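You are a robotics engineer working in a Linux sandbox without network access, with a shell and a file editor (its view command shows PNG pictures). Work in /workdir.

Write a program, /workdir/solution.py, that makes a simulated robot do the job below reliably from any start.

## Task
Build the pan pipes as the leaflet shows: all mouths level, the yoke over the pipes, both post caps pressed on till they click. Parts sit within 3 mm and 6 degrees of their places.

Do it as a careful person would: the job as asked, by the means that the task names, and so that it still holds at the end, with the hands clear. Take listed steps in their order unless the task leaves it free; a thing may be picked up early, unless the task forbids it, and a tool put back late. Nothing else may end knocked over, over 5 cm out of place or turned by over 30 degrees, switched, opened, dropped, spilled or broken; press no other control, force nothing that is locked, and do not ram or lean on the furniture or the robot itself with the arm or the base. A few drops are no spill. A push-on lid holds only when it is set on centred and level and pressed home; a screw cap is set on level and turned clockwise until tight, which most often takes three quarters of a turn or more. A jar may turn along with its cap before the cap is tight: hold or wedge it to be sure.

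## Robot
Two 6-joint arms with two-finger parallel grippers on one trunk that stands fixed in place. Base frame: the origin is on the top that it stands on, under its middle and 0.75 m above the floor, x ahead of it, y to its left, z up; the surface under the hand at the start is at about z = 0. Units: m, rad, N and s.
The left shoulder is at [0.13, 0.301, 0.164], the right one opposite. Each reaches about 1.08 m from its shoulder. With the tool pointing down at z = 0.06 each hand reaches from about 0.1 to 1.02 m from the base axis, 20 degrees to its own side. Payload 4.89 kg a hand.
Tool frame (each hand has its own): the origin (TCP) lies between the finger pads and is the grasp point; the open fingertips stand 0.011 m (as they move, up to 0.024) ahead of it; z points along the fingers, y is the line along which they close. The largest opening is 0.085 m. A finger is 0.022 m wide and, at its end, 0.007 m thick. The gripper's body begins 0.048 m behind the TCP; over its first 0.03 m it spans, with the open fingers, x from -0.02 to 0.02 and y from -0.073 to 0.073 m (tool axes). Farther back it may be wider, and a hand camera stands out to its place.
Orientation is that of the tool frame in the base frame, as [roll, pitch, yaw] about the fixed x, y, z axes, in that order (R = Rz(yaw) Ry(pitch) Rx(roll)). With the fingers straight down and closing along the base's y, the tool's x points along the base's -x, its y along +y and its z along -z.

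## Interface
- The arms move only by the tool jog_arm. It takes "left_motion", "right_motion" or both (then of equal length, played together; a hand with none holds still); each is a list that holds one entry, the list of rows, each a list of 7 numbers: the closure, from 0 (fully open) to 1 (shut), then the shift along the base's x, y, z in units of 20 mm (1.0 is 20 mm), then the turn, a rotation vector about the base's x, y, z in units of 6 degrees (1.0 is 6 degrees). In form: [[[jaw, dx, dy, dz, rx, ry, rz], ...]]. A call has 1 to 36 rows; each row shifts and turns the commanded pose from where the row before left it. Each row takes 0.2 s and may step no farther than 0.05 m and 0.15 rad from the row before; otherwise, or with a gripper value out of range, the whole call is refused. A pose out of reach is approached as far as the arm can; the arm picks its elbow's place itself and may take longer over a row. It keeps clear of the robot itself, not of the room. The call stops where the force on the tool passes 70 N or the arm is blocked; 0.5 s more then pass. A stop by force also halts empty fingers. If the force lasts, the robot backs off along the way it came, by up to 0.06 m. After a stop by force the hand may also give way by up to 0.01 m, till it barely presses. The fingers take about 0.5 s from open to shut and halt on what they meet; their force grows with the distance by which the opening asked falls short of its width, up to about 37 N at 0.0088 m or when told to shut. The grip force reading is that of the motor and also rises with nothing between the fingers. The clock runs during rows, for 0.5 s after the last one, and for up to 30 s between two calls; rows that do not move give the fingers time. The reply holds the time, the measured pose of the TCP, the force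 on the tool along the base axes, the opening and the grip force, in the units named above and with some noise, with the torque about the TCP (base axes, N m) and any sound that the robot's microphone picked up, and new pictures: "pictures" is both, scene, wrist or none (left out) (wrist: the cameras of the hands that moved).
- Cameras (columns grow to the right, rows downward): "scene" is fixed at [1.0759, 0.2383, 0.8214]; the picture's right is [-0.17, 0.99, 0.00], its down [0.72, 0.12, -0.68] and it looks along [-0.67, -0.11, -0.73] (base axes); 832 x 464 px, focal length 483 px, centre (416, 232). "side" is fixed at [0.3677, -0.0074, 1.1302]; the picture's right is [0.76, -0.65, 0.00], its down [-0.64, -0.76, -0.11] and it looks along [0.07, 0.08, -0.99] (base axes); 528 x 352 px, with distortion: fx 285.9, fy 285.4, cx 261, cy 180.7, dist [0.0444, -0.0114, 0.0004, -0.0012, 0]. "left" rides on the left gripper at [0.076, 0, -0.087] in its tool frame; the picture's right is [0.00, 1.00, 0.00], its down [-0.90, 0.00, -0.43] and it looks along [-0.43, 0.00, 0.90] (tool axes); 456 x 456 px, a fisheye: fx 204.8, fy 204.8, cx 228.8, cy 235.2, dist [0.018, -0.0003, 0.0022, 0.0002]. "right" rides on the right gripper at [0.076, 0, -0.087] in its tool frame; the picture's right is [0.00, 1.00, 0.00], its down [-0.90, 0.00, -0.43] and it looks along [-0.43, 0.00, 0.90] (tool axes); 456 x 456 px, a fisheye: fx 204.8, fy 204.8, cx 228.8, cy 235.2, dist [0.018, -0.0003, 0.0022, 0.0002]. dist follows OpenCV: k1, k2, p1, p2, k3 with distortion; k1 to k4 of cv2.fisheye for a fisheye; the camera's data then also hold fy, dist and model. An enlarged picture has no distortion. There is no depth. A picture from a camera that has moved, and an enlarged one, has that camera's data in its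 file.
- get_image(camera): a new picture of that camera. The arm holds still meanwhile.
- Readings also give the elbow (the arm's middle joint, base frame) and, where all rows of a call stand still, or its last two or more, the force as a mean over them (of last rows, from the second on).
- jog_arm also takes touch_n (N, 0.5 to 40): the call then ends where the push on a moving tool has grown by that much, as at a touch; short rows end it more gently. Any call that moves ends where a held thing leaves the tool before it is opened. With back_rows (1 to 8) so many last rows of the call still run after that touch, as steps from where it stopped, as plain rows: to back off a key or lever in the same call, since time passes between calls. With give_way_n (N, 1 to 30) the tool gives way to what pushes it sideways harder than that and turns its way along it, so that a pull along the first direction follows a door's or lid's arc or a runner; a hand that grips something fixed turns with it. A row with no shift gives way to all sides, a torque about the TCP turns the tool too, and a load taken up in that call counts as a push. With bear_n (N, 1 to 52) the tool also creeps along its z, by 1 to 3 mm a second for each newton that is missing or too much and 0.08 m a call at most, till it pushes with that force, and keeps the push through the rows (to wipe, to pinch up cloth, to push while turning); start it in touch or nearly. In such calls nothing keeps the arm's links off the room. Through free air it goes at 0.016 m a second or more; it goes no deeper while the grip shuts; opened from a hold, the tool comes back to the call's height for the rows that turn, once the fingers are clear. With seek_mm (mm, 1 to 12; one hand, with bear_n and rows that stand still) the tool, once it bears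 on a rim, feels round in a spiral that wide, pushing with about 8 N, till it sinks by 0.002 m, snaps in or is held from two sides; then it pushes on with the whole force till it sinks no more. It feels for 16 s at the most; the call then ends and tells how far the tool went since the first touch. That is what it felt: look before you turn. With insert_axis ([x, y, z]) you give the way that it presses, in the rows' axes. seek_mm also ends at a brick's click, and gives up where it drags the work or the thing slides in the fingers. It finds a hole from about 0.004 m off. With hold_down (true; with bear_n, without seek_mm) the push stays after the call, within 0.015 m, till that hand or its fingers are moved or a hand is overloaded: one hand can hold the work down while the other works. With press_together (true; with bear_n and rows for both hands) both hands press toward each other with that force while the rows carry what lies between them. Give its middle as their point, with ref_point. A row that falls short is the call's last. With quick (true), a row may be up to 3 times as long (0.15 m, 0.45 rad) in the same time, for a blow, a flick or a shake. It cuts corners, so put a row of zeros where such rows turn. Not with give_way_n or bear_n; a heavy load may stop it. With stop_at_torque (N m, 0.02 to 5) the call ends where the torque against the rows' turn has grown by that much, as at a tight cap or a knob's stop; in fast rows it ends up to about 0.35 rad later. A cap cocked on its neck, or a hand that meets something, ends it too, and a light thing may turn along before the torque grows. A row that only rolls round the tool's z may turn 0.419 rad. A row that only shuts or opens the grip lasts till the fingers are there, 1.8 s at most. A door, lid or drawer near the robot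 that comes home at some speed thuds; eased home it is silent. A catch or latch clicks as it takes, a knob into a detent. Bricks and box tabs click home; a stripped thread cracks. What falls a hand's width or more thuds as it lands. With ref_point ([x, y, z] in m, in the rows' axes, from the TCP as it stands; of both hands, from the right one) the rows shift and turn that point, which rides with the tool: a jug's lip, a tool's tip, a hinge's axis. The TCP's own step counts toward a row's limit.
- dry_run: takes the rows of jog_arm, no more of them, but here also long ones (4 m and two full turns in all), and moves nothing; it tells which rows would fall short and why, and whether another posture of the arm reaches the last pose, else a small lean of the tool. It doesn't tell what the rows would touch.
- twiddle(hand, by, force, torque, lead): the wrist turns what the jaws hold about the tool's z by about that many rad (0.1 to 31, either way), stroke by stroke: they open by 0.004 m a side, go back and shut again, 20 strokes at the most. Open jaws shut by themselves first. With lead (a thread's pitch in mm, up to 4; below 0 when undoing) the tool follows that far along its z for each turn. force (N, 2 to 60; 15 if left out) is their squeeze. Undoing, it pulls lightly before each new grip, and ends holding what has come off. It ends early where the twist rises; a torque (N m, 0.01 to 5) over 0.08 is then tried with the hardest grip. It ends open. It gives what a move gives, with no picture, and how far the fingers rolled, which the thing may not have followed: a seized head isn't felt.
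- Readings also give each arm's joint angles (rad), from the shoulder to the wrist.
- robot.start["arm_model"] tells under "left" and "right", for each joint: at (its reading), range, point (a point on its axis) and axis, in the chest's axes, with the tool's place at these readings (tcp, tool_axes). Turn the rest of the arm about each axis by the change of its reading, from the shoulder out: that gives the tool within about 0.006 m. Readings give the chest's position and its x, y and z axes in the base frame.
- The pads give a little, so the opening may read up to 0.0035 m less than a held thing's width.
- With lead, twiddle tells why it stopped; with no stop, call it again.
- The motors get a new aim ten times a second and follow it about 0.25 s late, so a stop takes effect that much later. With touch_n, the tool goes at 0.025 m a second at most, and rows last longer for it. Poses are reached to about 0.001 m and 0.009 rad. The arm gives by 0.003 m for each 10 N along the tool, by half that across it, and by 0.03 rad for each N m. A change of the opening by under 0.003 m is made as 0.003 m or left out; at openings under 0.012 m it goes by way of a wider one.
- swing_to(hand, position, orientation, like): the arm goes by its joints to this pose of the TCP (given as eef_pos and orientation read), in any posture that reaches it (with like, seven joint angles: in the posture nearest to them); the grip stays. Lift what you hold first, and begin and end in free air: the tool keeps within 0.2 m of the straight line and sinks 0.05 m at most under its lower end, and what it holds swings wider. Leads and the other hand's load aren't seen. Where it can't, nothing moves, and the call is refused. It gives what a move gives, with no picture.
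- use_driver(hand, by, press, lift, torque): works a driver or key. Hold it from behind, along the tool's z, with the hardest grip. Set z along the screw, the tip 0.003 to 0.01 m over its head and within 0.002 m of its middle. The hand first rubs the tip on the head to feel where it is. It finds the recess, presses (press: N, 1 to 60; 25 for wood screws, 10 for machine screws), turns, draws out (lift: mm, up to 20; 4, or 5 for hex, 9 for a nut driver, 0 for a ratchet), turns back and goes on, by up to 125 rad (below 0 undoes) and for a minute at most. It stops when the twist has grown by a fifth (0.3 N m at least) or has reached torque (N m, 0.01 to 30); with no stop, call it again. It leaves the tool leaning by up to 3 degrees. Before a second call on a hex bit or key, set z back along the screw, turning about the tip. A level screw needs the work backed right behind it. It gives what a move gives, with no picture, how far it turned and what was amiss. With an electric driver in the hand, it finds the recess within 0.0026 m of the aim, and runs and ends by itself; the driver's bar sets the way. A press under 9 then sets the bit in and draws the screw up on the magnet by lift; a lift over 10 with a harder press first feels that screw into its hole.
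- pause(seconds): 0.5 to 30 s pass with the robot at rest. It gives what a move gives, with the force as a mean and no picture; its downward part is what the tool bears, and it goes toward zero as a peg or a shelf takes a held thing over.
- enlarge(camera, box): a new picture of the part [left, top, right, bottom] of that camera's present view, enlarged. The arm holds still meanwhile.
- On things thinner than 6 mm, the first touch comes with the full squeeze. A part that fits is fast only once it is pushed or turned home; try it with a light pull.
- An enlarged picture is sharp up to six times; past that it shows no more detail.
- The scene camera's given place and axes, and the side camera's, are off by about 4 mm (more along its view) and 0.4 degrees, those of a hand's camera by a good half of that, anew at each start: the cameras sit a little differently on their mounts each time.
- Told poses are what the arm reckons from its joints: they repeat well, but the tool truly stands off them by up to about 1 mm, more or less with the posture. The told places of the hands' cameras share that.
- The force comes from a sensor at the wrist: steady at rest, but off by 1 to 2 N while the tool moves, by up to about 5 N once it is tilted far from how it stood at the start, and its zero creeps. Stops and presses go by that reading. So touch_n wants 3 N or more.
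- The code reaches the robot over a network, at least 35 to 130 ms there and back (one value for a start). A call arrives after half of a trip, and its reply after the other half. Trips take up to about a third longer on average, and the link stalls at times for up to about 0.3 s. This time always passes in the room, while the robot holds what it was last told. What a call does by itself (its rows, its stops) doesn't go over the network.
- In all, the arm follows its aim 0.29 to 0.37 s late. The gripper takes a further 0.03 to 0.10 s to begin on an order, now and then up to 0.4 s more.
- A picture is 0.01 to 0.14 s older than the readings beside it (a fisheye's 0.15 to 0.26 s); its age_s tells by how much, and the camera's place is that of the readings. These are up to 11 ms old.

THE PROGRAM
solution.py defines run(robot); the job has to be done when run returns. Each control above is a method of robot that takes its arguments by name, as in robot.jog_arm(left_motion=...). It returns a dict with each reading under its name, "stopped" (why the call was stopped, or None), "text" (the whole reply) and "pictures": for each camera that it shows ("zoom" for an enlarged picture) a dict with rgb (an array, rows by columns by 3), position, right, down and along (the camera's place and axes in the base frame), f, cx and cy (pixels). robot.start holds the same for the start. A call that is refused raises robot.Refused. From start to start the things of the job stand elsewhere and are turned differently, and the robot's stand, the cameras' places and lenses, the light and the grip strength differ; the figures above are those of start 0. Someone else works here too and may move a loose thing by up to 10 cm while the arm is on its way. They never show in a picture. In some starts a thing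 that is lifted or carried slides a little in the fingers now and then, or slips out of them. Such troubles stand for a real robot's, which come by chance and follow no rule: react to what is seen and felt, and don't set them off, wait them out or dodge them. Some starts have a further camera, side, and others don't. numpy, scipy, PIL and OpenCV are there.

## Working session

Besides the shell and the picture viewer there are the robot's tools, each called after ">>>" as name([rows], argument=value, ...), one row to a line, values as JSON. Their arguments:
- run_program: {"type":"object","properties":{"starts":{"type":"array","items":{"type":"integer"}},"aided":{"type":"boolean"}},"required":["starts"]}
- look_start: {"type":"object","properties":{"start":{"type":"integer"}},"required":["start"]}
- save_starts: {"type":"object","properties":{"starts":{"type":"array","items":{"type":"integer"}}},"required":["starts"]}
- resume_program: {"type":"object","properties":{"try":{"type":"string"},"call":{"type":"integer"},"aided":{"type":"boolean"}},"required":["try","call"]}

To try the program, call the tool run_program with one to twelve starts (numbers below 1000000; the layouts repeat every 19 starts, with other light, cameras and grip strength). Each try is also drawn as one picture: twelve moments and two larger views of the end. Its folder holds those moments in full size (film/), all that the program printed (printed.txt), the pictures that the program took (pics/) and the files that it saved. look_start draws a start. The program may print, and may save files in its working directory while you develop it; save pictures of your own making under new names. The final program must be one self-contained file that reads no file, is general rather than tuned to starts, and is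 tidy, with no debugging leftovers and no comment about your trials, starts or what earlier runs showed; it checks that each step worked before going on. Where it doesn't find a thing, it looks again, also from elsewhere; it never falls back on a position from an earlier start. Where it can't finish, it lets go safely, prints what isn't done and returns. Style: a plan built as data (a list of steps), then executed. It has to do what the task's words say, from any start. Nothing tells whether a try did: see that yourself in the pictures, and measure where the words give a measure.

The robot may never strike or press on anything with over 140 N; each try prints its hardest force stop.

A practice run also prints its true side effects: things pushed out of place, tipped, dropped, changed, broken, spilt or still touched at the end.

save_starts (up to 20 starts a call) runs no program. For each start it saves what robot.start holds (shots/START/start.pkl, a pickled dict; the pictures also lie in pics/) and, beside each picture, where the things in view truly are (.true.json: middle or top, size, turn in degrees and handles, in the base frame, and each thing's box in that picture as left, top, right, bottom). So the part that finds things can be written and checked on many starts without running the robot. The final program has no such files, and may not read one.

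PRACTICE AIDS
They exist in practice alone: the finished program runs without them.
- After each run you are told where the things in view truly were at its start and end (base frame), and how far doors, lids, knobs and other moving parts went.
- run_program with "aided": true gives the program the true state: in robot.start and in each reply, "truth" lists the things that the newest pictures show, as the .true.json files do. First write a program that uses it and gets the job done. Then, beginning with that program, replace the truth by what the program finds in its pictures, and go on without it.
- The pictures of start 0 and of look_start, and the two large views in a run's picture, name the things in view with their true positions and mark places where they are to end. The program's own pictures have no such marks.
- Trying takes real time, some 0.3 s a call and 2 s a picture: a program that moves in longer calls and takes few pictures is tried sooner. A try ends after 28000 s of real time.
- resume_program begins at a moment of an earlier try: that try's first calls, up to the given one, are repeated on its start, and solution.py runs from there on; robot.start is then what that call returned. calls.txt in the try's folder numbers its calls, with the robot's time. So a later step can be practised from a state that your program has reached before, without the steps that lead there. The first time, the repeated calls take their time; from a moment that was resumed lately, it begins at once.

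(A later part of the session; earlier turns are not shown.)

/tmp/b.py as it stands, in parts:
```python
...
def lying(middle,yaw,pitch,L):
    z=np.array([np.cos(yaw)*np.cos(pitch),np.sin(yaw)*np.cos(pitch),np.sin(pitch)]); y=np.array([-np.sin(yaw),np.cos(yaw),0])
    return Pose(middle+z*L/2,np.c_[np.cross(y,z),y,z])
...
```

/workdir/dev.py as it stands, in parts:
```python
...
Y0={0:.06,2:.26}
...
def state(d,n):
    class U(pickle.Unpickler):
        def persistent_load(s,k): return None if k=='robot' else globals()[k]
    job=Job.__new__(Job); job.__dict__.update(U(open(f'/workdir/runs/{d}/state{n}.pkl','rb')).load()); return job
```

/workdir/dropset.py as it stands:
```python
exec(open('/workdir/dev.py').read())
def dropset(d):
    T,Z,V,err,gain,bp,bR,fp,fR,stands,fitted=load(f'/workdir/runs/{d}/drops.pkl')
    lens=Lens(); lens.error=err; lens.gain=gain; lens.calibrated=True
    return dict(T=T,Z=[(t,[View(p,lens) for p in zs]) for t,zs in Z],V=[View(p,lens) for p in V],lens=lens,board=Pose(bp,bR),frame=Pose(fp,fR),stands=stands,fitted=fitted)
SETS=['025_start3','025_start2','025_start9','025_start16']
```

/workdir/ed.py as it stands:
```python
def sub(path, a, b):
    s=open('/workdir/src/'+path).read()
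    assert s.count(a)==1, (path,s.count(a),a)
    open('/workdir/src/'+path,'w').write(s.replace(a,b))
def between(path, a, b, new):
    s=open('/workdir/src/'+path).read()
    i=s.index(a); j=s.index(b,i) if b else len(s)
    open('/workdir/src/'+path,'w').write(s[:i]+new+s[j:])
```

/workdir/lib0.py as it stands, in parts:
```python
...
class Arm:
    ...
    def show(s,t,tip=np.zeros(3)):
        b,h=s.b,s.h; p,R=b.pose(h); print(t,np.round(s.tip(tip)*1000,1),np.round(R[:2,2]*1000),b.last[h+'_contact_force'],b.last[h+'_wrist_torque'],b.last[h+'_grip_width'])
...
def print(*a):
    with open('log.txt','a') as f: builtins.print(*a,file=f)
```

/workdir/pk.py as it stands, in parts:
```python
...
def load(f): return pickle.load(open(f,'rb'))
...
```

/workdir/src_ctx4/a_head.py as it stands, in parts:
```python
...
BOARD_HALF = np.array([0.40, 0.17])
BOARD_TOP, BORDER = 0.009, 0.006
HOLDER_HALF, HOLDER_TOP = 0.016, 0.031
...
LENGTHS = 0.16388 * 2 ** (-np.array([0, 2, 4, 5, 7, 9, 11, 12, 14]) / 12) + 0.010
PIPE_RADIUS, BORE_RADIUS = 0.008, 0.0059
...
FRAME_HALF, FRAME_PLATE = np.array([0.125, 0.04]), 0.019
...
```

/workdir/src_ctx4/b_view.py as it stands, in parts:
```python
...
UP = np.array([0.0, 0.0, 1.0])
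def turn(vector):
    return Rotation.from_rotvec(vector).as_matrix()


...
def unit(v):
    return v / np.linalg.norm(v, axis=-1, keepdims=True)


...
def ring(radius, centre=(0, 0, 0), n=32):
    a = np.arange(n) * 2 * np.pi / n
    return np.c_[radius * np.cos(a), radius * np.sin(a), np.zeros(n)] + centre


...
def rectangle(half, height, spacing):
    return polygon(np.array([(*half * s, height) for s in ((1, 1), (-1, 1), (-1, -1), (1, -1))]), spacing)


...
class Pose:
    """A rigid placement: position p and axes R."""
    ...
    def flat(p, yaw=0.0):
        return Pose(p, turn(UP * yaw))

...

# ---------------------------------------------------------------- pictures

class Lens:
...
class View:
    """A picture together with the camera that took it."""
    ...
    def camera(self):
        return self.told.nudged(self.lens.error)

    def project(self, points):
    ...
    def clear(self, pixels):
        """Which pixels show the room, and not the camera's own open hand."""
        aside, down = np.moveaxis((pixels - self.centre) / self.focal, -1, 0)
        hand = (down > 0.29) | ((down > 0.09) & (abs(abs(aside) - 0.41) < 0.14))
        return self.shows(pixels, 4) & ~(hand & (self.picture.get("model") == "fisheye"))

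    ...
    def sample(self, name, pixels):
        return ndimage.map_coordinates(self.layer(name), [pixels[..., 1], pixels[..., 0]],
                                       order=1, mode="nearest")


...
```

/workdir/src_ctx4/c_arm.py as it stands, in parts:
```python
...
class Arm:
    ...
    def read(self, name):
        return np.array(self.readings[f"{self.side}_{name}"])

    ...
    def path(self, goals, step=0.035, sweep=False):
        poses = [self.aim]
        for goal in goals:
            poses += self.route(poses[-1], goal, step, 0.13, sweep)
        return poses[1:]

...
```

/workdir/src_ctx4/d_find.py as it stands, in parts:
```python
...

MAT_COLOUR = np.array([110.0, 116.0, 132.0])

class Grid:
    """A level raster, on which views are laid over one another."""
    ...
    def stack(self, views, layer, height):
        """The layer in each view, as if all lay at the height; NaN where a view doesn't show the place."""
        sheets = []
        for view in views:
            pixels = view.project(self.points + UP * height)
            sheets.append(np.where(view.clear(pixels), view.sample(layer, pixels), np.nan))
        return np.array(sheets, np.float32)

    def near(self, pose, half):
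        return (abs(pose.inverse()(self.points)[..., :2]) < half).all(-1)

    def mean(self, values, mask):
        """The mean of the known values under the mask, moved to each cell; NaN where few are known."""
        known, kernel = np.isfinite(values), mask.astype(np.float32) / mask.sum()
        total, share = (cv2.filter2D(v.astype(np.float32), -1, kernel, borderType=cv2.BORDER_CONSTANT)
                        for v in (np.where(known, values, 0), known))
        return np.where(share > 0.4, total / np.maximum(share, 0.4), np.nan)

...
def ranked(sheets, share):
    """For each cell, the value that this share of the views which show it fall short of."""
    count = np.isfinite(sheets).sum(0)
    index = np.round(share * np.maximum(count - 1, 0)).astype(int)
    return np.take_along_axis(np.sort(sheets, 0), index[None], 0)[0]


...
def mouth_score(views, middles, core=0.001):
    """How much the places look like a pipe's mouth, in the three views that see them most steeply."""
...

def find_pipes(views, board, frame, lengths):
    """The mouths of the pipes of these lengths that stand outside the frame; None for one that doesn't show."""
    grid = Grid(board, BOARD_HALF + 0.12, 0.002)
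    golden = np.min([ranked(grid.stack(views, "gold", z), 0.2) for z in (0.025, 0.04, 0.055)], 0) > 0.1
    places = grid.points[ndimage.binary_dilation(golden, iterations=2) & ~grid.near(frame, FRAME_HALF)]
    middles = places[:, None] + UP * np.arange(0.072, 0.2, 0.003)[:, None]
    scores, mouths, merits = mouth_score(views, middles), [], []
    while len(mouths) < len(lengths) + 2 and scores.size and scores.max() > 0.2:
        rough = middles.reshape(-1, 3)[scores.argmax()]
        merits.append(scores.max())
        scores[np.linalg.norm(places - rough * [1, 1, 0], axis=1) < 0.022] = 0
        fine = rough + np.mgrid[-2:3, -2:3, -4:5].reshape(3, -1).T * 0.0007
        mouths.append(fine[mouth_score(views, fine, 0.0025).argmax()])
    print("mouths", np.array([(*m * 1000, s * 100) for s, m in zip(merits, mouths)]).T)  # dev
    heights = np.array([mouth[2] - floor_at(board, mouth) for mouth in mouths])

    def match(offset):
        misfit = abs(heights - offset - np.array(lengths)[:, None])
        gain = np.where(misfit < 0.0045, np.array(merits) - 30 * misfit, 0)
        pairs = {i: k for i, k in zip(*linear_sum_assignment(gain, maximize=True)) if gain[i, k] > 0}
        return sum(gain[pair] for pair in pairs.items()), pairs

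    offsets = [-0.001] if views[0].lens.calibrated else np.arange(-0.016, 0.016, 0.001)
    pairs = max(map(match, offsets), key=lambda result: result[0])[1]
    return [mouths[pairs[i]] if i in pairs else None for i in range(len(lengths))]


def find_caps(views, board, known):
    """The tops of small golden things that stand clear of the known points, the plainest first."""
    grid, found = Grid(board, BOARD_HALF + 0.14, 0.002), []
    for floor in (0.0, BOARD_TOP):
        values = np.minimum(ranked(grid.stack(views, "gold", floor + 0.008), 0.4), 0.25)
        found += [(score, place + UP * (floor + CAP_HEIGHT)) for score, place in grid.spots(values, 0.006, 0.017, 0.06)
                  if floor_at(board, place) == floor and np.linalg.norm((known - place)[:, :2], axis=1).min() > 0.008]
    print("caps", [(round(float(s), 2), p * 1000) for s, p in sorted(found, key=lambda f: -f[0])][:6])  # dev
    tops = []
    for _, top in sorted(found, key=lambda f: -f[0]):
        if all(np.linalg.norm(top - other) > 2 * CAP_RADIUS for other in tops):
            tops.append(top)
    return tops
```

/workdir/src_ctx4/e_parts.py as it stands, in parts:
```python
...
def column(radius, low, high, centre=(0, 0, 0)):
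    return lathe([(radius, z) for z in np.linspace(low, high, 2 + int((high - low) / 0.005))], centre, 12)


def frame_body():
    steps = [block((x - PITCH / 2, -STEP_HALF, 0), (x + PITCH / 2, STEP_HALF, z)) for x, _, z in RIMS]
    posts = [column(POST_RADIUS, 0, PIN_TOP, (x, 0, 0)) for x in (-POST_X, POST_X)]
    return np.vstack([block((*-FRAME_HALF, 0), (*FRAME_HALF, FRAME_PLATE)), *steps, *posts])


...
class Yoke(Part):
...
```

View /workdir/v/t.png

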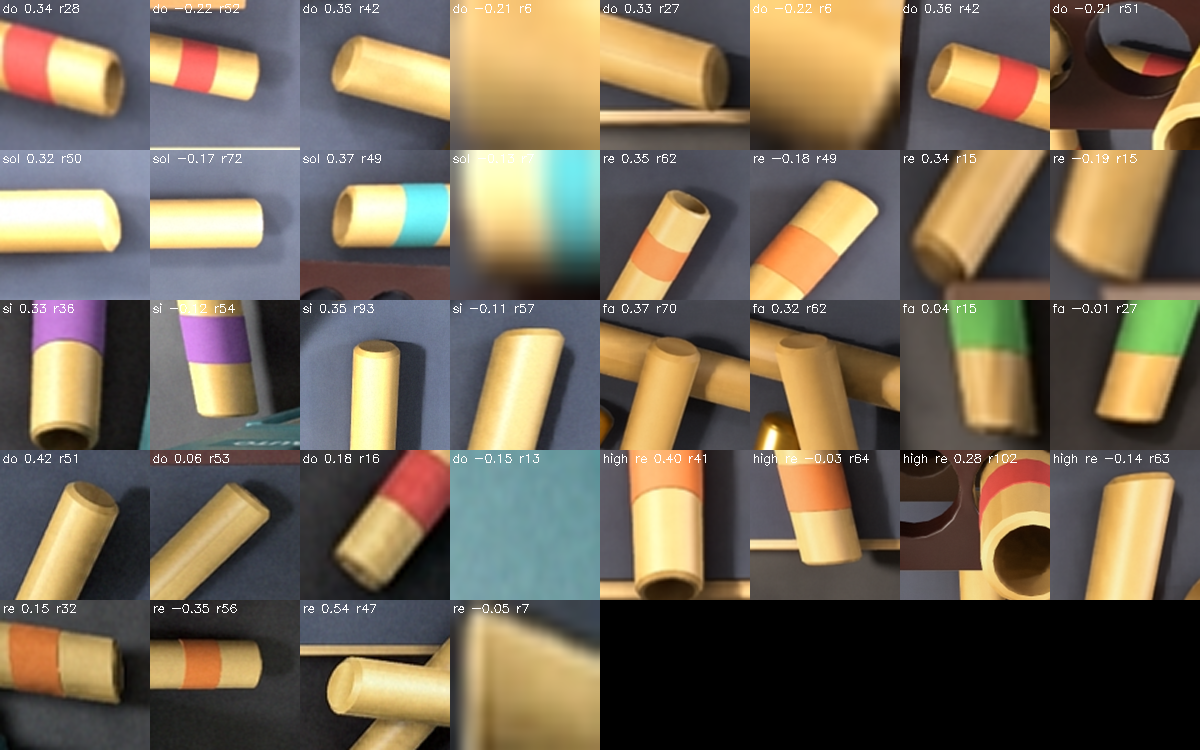

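```bash
cd /workdir && cat > /tmp/c.py <<'E'
exec(open('/workdir/dropset.py').read())
ims=[]
for d in ['026_start56','026_start36','026_start48','026_start58','024_start28']:
    for f in sorted(glob.glob(f'runs/{d}/frame[2-9].pkl'))[:1]:
        P=load(f)
        for p in P[2:3]+P[:1]: ims.append(cv2.resize(p['rgb'][:,:,::-1],(300,300)))
cv2.imwrite('v/t.png',np.vstack([np.hstack(ims[0::2][:4]),np.hstack(ims[1::2][:4])]))
E
python3 /tmp/c.py
```

```text
(no output)
```

View /workdir/v/t.png

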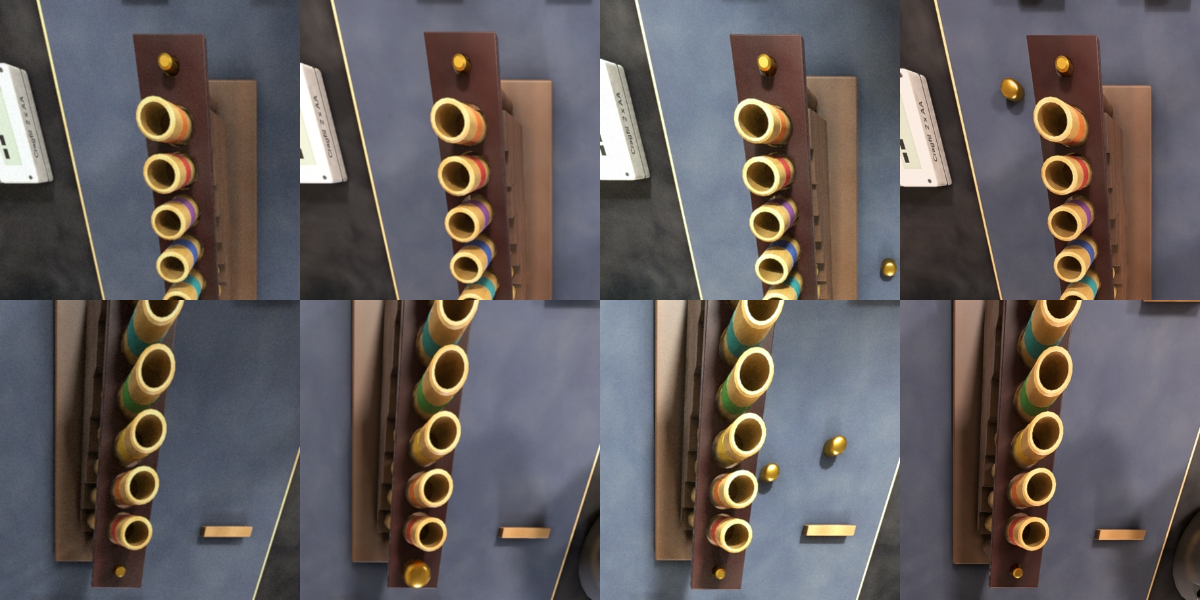

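```bash
cd /workdir && python3 - <<'E'
from ed import *
sub('b_view.py','''# ---------------------------------------------------------------- pictures
''','''ON_ITS_SIDE = turn([0, np.pi / 2, 0])


def posed(middle, axes, height):
    """The pose of a part of that height, given its middle."""
    return Pose(middle + axes[:, 2] * height / 2, axes)


# ---------------------------------------------------------------- pictures
''')
sub('d_find.py','''    def mean(self, values, mask):''','''    def covered(self, points):
        """Which cells lie under or right beside the points."""
        distances, _ = cKDTree(points[:, :2]).query(self.points[..., :2], distance_upper_bound=0.005)
        return np.isfinite(distances)

    def mean(self, values, mask):''')
sub('d_find.py','''def find_caps(views, board, known):''','''def find_fallen_pipe(views, board, known, length):
    """The rough pose of a pipe that lies on its side clear of the known points; its ends may be mixed up."""
    grid, height = Grid(board, BOARD_HALF + 0.2, 0.003), BOARD_TOP + PIPE_RADIUS
    values = np.clip(ranked(grid.stack(views, "gold", height), 0.4), 0, 0.2) * ~grid.covered(known)
    place, contrast = grid.rectangle(values, np.array([length / 2, PIPE_RADIUS]), 0.009)
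    print("fallen", place.p * 1000, np.degrees(place.yaw), contrast)  # dev
    return posed(place.p + UP * height, place.R @ ON_ITS_SIDE, length) if contrast > 0.06 else None


def find_caps(views, board, known):''')
E
cat > /tmp/d.py <<'E'
exec(open('/workdir/dropset.py').read())
import time
LY=load('/tmp/lying.pkl')
def known_of(S,d,but=None,caps=True):
    K=[S['stands'],S['frame'](frame_body())]
    for dd,t,p,R in LY:
        if dd==d and t['name']!=but: K.append(Pose(p,R)(column(.008,-t['size'][2],0)))
    for t in S['T']:
        if t['name'].endswith(' pipe') and t['tilt']<20: K.append(column(.008,0,t['size'][2],(*t['centre'][:2],0)))
        if t['name']=='pipe yoke' and t['tilt']<3: K.append(Pose.flat(np.array(t['centre'])+UP*.004,np.radians(t['yaw']))(Yoke().body))
    return np.vstack(K)
if __name__=='__main__':
  for d in SETS:
    S=dropset(d)
    for dd,t,p,R in LY:
        if dd!=d: continue
        t0=time.time(); q=find_fallen_pipe(S['V'],S['board'],known_of(S,d,t['name']),t['size'][2])
        print(d,t['name'],q and (q((0,0,-t['size'][2]/2))-t['centre'])*1000,q and np.degrees(np.arccos(abs(q.R[:,2]@R[:,2]))),time.time()-t0)
    print('none:',end=''); find_fallen_pipe(S['V'],S['board'],known_of(S,d),.083)
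    print([np.array(t['centre'])*1000 for t in S['T'] if t['name']=='post cap']); find_caps(S['V'],S['board'],known_of(S,d))
    st=[t for t in S['T'] if t['name'].endswith(' pipe') and t['tilt']<20 and abs(t['centre'][0]-.36)+max(0,abs(t['centre'][1]-S['frame'].p[1])-.1)>.01]
    for t,m in zip(st,find_pipes(S['V'],S['board'],S['frame'],[t['size'][2] for t in st])): print('   ',t['name'],t['tilt'],np.array(t['centre'])*1000,None if m is None else m*1000)
E
python3 /tmp/d.py | cut -c1-260
```

```text
fallen [437.47 328.61   0.  ] -101.91562018281714 0.09682889
025_start3 do pipe [ 0.47 -0.39  0.  ] 0.8290369813576332 0.9964840412139893
fallen [248.62 223.34   0.  ] -89.91562018281715 0.08842935
025_start3 sol pipe [-0.38 -2.66  0.  ] 1.5693307882348149 1.3659014701843262
none:fallen [ 597.59 -430.15    0.  ] -86.91562018281714 0.03761819
[array([444., 288.,  17.]), array([464., -32.,  17.])]
caps [(0.23, array([465.  , -30.35,  24.  ])), (0.2, array([444.53, 287.62,  24.  ])), (0.07, array([158.83,  81.2 ,  24.  ])), (0.06, array([490.65, 207.69,  24.  ])), (0.06, array([158.87,  53.2 ,  24.  ])), (0.06, array([490.78, 117.69,  24.  ]))]
mouths [[ 304.4   387.7   408.06  288.96  311.09  401.81]
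 [-101.28  -31.76  130.87  404.1   313.43  298.86]
 [ 162.7    99.     89.8   144.2   147.2    74.8 ]
 [  50.14   48.26   33.96   30.04   29.51   28.63]]
    re pipe 0 [ 304. -101.   87.] [ 304.4  -101.28  162.7 ]
    mi pipe 9 [297. 397.  79.] [311.09 313.43 147.2 ]
    high do pipe 0 [388. -31.  55.] [387.7  -31.76  99.  ]
    high re pipe 0 [409. 132.  51.] [408.06 130.87  89.8 ]
fallen [489.17 344.7    0.  ] -179.91657763257928 0.07337179
025_start2 si pipe [1.17 2.7  0.  ] 1.5154132014955697 1.2493529319763184
none:fallen [ 220.16 -339.7     0.  ] -89.91657763257929 0.07735865
[array([409., 154.,  17.]), array([333.,  39.,  17.])]
caps [(0.26, array([409.44, 154.58,  24.  ])), (0.23, array([331.61,  40.47,  24.  ])), (0.16, array([449.24, 294.64,  24.  ])), (0.12, array([410.81, 592.58,  24.  ])), (0.07, array([ 163.86, -133.78,   24.  ])), (0.06, array([ 217.97, -205.7 ,   15.  ]))]
mouths [[404.88 403.7  404.9  290.92 324.27 386.29]
 [539.87 -19.43  49.87  36.41 548.45 465.85]
 [ 88.4  137.8   98.1  160.6  103.4  104.8 ]
 [ 41.68  36.64  34.26  32.82  32.45  26.03]]
    re pipe 8 [298.  44.  87.] [290.92  36.41 160.6 ]
    fa pipe 0 [404. -20.  75.] [403.7  -19.43 137.8 ]
    high do pipe 0 [405.  50.  55.] [404.9   49.87  98.1 ]
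    high re pipe 0 [405. 540.  51.] [404.88 539.87  88.4 ]
fallen [498.3  424.29   0.  ] -36.005078888360195 0.10026099
025_start9 do pipe [1.3  0.29 0.  ] 6.446350182935309 1.0111615657806396
fallen [513.3  460.29   0.  ] -93.0050788883602 0.087500274
025_start9 re pipe [ 3.3   5.29 -7.  ] 12.879030739425481 0.9715964794158936
none:fallen [ 222.24 -289.69    0.  ] -90.00507888836019 0.07562896
[array([270., 365.,  17.]), array([492., 246.,  17.])]
caps [(0.31, array([269.29, 366.31,  24.  ])), (0.24, array([493.28, 246.29,  24.  ])), (0.07, array([493.28, 210.29,  24.  ])), (0.07, array([129.3 , 422.32,  15.  ])), (0.07, array([161.26, -55.68,  24.  ])), (0.07, array([491.26,  28.29,  24.  ]))]
mouths [[420.01 344.56 324.71 500.7 ]
 [547.    33.6  598.91 460.89]
 [ 90.7  113.1  104.1   84.9 ]
 [ 55.46  53.96  41.2   29.83]]
    la pipe 0 [345.  34.  63.] [344.56  33.6  113.1 ]
    high re pipe 0 [420. 547.  51.] [420.01 547.    90.7 ]
fallen [464.53 195.57   0.  ] -104.82291886035814 0.09951072
025_start16 do pipe [ 0.53 -0.43  0.  ] 1.3330820824573324 1.002046823501587
fallen [248.91  74.9    0.  ] -32.822918860358136 0.11460748
025_start16 re pipe [-2.09 -1.1   0.  ] 1.6009630603453306 0.9462401866912842
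fallen [515.63 165.72   0.  ] -5.822918860358137 0.087342456
025_start16 fa pipe [ 3.63  0.72 -4.  ] 10.564885505441596 0.85514235496521
fallen [455.85  93.54   0.  ] -176.82291886035813 0.10017994
025_start16 high re pipe [-0.15  1.54  0.  ] 3.466829086327436 1.224776268005371
none:fallen [503.69 144.69   0.  ] -8.822918860358143 0.049817935
[array([479., 149.,  17.]), array([350., 298.,  17.])]
caps [(0.18, array([350.21, 301.21,  24.  ])), (0.17, array([480.68, 149.62,  24.  ])), (0.07, array([159.74, 450.63,  24.  ])), (0.07, array([160.86,  88.63,  24.  ])), (0.06, array([160.99,  48.63,  24.  ])), (0.06, array([492.53, 197.65,  24.  ]))]
mouths [[325.15 314.72 309.84]
 [449.13 363.1  419.09]
 [101.8  182.1  103.6 ]
 [ 38.89  28.82  27.05]]
    si pipe 0 [399. 317.  57.] [325.15 449.13 101.8 ]
```

```bash
cd /workdir && cat > /tmp/e.py <<'E'
exec(open('/workdir/dropset.py').read())
S=dropset('025_start16'); m=np.array([.399,.317,.009+.0968])
ims=[]
for v in S['V']:
    u=v.project(m); print(u,v.clear(u),[round(float(v.sample('gold',v.project(m*[1,1,0]+UP*z)[None])[0]),2) for z in (.025,.04,.055)],mouth_score([v],m[None]),unit(m-v.camera.p)[2])
    ims.append(cv2.resize(cv2.getRectSubPix(v.picture['rgb'][:,:,::-1].copy(),(50,50),tuple(map(float,u))),(200,200),interpolation=cv2.INTER_CUBIC))
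cv2.imwrite('v/t.png',np.hstack(ims[:5]))
E
python3 /tmp/e.py
```

```text
[111.83 151.89] True [0.23, 0.24, 0.22] [0.26] -0.8536911175452353
[199.65 200.6 ] True [0.22, 0.12, -0.04] [0.31] -0.9535093396620841
[293.96 144.64] True [0.26, 0.2, -0.0] [0.52] -0.9533133444831317
[362.31 204.21] True [0.05, 0.03, 0.09] [0.17] -0.7712087565242457
[420.23 167.05] True [0.26, 0.27, 0.27] [0.18] -0.6268020213214731
[444.06 212.35] True [0.2, 0.15, 0.19] [0.12] -0.5009409795873488
[474.35 184.59] False [0.23, 0.24, 0.23] [0.] -0.41933121272043733
```

View /workdir/v/t.png

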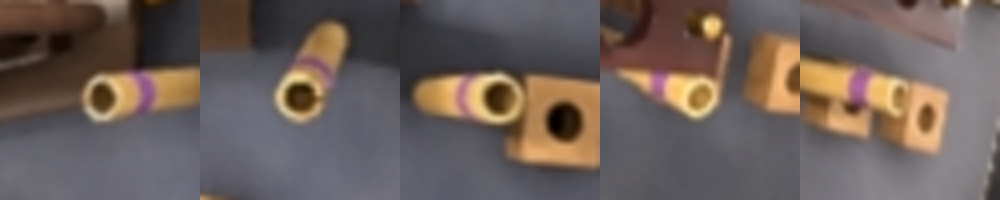

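```bash
cd /workdir && python3 - <<'E'
from ed import *
between('d_find.py','def find_pipes(','    print("mouths"','''def shaft_score(views, mouth):
    """How golden the pipe under a mouth shows, its colour band aside; it may lean a little."""
    depths = np.r_[0.004, 0.008, np.linspace(0.03, mouth[2] - HOLDER_TOP, 8)]
    ways = np.vstack([ring(0.0, n=1), ring(0.07, n=6), ring(0.14, n=12)]) - UP
    points = mouth + ways[:, None] * depths[:, None]
    pixels = [view.project(points) for view in views]
    golden = [np.where(view.clear(u), view.sample("gold", u) > 0.1, np.nan) for view, u in zip(views, pixels)]
    return np.nan_to_num(ranked(np.array(golden), 0.2)).mean(1).max()


def find_pipes(views, board, frame, lengths):
    """The mouths of the pipes of these lengths that stand outside the frame; None for one that doesn't show."""
    grid = Grid(board, BOARD_HALF + 0.12, 0.002)
    golden = np.min([ranked(grid.stack(views, "gold", z), 0.4) for z in (0.025, 0.045, 0.06)], 0) > 0.1
    places = grid.points[ndimage.binary_dilation(golden, iterations=4) & ~grid.near(frame, FRAME_HALF)]
    middles = places[:, None] + UP * np.arange(0.072, 0.2, 0.003)[:, None]
    scores, mouths, merits = mouth_score(views, middles), [], []
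    while len(mouths) < len(lengths) + 2 and scores.size and scores.max() > 0.2:
        best = np.unravel_index(scores.argmax(), scores.shape)
        fine = middles[best] + np.mgrid[-2:3, -2:3, -4:5].reshape(3, -1).T * 0.0007
        mouth = fine[mouth_score(views, fine, 0.0025).argmax()]
        shaft = shaft_score(views, mouth)
        SHAFTS.append((*mouth, scores[best], shaft))  # dev
        if shaft > 0.6:
            mouths.append(mouth)
            merits.append(scores[best])
            scores[np.linalg.norm(places - places[best[0]], axis=1) < 0.022] = 0
        scores[np.linalg.norm(middles - middles[best], axis=-1) < 0.01] = 0
''')
sub('d_find.py','MAT_COLOUR = ','SHAFTS = []  # dev\nMAT_COLOUR = ')
E
cat > /tmp/f.py <<'E'
exec(open('/workdir/dropset.py').read())
import time,os,re
from multiprocessing import Pool
def print(*a,**k): pass
import builtins
H=[(.405,.21),(.305,-.21),(.305,.28),(.405,-.28),(.305,.21),(.305,-.35),(.305,.35),(.405,-.21),(.405,.28)]
def one(d):
    SHAFTS.clear(); t0=time.time()
    if d in SETS:
        S=dropset(d); V,b,f=S['V'],S['board'],S['frame']
        st=[t for t in S['T'] if t['name'].endswith(' pipe') and t['tilt']<20 and abs(t['centre'][0]-.36)+max(0,abs(t['centre'][1]-S['frame'].p[1])-.1)>.01]
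        Ls=[t['size'][2] for t in st]; tr=[np.array(t['centre'])+UP*t['size'][2]/2 for t in st]
    else:
        job=state(d,2); lens=job.arm.lens; V=[View(p,lens) for p in load(f'runs/{d}/survey1.pkl')]; b,f=job.board,job.frame
        y0=Y0[int(d.split('start')[1])%19]; Ls=LENGTHS; tr=[np.array([x,y0+y,.009+L]) for (x,y),L in zip(H,Ls)]
    M=find_pipes(V,b,f,Ls); s=f'{d} {time.time()-t0:.1f}s err '+' '.join('--' if m is None else f'{np.linalg.norm(m-t)*1000:.0f}' for m,t in zip(M,tr))
    A=np.array(SHAFTS); ok=np.array([min(np.linalg.norm(a[:3]-t) for t in tr)<.014 for a in A])
    return s+f' | true merit {A[ok,3].min():.2f} shaft {A[ok,4].min():.2f} | false n={(~ok).sum()} '+' '.join(f'{a[3]:.2f}/{a[4]:.1f}' for a in A[~ok] if a[4]>.45)
D=SETS+[os.path.basename(os.path.dirname(f)) for f in sorted(glob.glob('runs/02[246]*/state2.pkl'))]
with Pool(4) as P:
    for r in P.imap(one,D): builtins.print(r)
E
nproc; time python3 /tmp/f.py 2>&1 | cut -c1-220
```

```text
2
025_start3 6.1s err 2 12 2 3 | true merit 0.30 shaft 0.90 | false n=17 0.30/0.5 0.29/0.5 0.29/0.8 0.27/0.6 0.27/0.7
025_start2 5.9s err 11 4 3 4 | true merit 0.33 shaft 1.00 | false n=14 0.26/0.5 0.26/0.6 0.26/0.5 0.26/0.6 0.25/0.8 0.25/0.5 0.25/0.8
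025_start9 6.3s err -- 2 | true merit 0.54 shaft 0.50 | false n=5 0.46/0.7 0.43/0.7 0.30/0.8
025_start16 5.0s err 102 | true merit 0.46 shaft 0.60 | false n=27 0.41/0.5 0.28/0.6 0.28/0.5 0.27/0.6 0.27/0.5 0.27/0.6 0.27/0.5 0.27/0.7 0.26/0.8 0.26/0.8
022_start29 6.6s err 3 3 4 5 5 3 4 4 5 | true merit 0.42 shaft 0.90 | false n=3 0.21/1.0 0.20/0.9
022_start31 7.4s err 2 5 2 4 5 3 2 4 3 | true merit 0.43 shaft 0.90 | false n=0 
022_start32 7.1s err 2 3 3 2 4 2 3 3 3 | true merit 0.42 shaft 0.90 | false n=1 
022_start33 7.1s err 2 3 4 3 3 4 2 2 2 | true merit 0.48 shaft 0.90 | false n=2 0.23/1.0
022_start37 7.0s err 2 4 2 3 4 3 2 2 3 | true merit 0.43 shaft 0.70 | false n=1 
022_start39 7.2s err 4 5 4 4 5 5 4 4 4 | true merit 0.42 shaft 0.80 | false n=1 0.24/0.9
024_start24 6.9s err 3 3 5 3 5 3 4 3 3 | true merit 0.39 shaft 1.00 | false n=2 0.21/0.9
024_start25 7.6s err 2 4 3 3 4 5 2 4 4 | true merit 0.39 shaft 0.90 | false n=1 
024_start26 7.2s err 2 5 3 4 4 3 3 3 3 | true merit 0.39 shaft 0.90 | false n=1 
024_start27 7.4s err 2 4 3 2 4 4 2 3 2 | true merit 0.43 shaft 0.90 | false n=1 0.20/1.0
024_start28 7.3s err 3 -- 4 4 5 3 3 4 4 | true merit 0.38 shaft 0.90 | false n=1 0.25/0.9
024_start30 7.0s err 3 3 3 4 4 2 4 4 4 | true merit 0.31 shaft 0.90 | false n=2 0.24/1.0 0.22/0.9
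024_start34 6.9s err 2 5 3 3 3 3 2 3 3 | true merit 0.33 shaft 0.80 | false n=0 
024_start50 7.0s err 2 4 3 3 4 3 2 3 3 | true merit 0.45 shaft 0.80 | false n=2 0.23/0.6 0.20/0.9
026_start35 6.5s err 3 4 4 4 3 3 2 3 3 | true merit 0.27 shaft 0.90 | false n=0 
026_start36 7.3s err 2 4 3 4 4 3 2 3 3 | true merit 0.34 shaft 0.90 | false n=0 
026_start47 7.3s err 2 4 4 3 3 3 2 3 3 | true merit 0.34 shaft 0.90 | false n=1 
026_start48 6.2s err 4 4 4 5 4 3 5 4 5 | true merit 0.21 shaft 0.70 | false n=0 
026_start56 6.4s err 2 2 3 3 3 4 2 3 3 | true merit 0.33 shaft 0.90 | false n=0 
026_start58 6.3s err 2 5 3 3 5 3 3 3 3 | true merit 0.46 shaft 0.90 | false n=1 
real	0m42.040s
user	1m18.914s
sys	0m3.408s
```

```bash
cd /workdir && python3 - <<'E'
from ed import *
between('d_find.py','def shaft_score(','def find_pipes','''def shaft_score(views, mouth):
    """How golden the pipe under a mouth shows in slanting views, its colour band aside; it may lean a little."""
    depths = np.r_[0.008, 0.012, np.linspace(0.04, mouth[2] - 0.02, 8)]
    points = mouth + (np.vstack([ring(0, n=1), ring(0.07, n=6), ring(0.14, n=12)]) - UP)[:, None] * depths[:, None]
    golden = []
    for view in views:
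        pixels = view.project(points)
        shown = view.clear(pixels) & (unit(view.camera.p - mouth)[2] < 0.87)
        golden.append(np.where(shown, view.sample("gold", pixels) > 0.1, np.nan))
    return np.nan_to_num(ranked(np.array(golden), 0.25)).mean(1).max()


''')
sub('d_find.py','if shaft > 0.6:','if shaft > 0.55:')
E
sed -i 's/{np.linalg.norm(m-t)\*1000:.0f}/{(m-t)[2]*1000:.0f}/; s/Pool(4)/Pool(2)/' /tmp/f.py; python3 /tmp/f.py 2>&1 | cut -c1-200
```

```text
025_start3 2.9s err -2 1 -2 -3 | true merit 0.30 shaft 0.90 | false n=4 0.42/0.6 0.30/0.5 0.29/0.6
025_start2 3.0s err -4 -4 -3 -4 | true merit 0.33 shaft 1.00 | false n=8 0.26/0.6 0.26/0.7
025_start9 3.1s err -- -2 | true merit 0.54 shaft 0.50 | false n=18 0.42/0.7 0.32/0.5 0.30/0.8 0.29/0.5 0.28/0.5 0.28/0.6
025_start16 2.3s err -3 | true merit 0.46 shaft 1.00 | false n=10 0.41/0.6 0.29/0.5 0.28/0.5 0.28/0.6
022_start29 3.5s err -3 -3 -4 -4 -5 -3 -4 -4 -5 | true merit 0.42 shaft 0.90 | false n=3 0.21/1.0 0.20/0.9
022_start31 3.9s err -2 -5 -2 -4 -5 -3 -2 -4 -3 | true merit 0.43 shaft 0.90 | false n=0 
022_start32 3.7s err -2 -3 -3 -2 -4 -2 -3 -3 -3 | true merit 0.42 shaft 1.00 | false n=1 
022_start33 3.8s err -1 -3 -4 -3 -3 -3 -2 -2 -2 | true merit 0.48 shaft 1.00 | false n=2 0.23/1.0
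022_start37 3.8s err -2 -4 -2 -3 -4 -2 -2 -2 -3 | true merit 0.43 shaft 0.80 | false n=1 
022_start39 3.8s err -4 -5 -4 -4 -5 -5 -4 -4 -4 | true merit 0.42 shaft 0.90 | false n=1 0.24/0.9
024_start24 3.7s err -3 -3 -5 -3 -5 -2 -4 -2 -3 | true merit 0.39 shaft 0.90 | false n=2 0.21/0.9
024_start25 4.0s err -2 -4 -3 -3 -4 -5 -2 -4 -4 | true merit 0.39 shaft 0.90 | false n=1 
024_start26 3.7s err -2 -5 -3 -4 -4 -3 -3 -2 -3 | true merit 0.39 shaft 0.90 | false n=1 
024_start27 3.9s err -1 -4 -3 -2 -4 -4 -2 -3 -2 | true merit 0.43 shaft 0.90 | false n=1 0.20/1.0
024_start28 3.9s err -3 -- -4 -4 -5 -3 -3 -4 -4 | true merit 0.38 shaft 0.90 | false n=1 0.25/0.9
024_start30 3.9s err -3 -3 -2 -4 -4 -2 -4 -4 -4 | true merit 0.31 shaft 0.80 | false n=2 0.24/1.0 0.22/0.9
024_start34 3.8s err -2 -5 -3 -3 -3 -3 -2 -3 -2 | true merit 0.33 shaft 0.90 | false n=0 
024_start50 3.8s err -2 -4 -3 -3 -4 -3 -2 -3 -3 | true merit 0.45 shaft 0.80 | false n=1 0.23/0.7
026_start35 3.6s err -3 -4 -4 -4 -3 -3 -2 -3 -3 | true merit 0.27 shaft 0.90 | false n=0 
026_start36 4.0s err -2 -4 -3 -4 -4 -3 -2 -3 -3 | true merit 0.34 shaft 0.90 | false n=0 
026_start47 4.2s err -2 -4 -3 -3 -3 -2 -2 -3 -3 | true merit 0.34 shaft 1.00 | false n=1 
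026_start48 3.4s err -4 -4 -4 -4 -4 -3 -5 -4 -5 | true merit 0.21 shaft 0.80 | false n=0 
026_start56 3.8s err -2 -2 -3 -3 -3 -4 -2 -3 -3 | true merit 0.33 shaft 1.00 | false n=0 
026_start58 4.1s err -2 -5 -3 -3 -5 -3 -3 -3 -3 | true merit 0.46 shaft 1.00 | false n=1 
```

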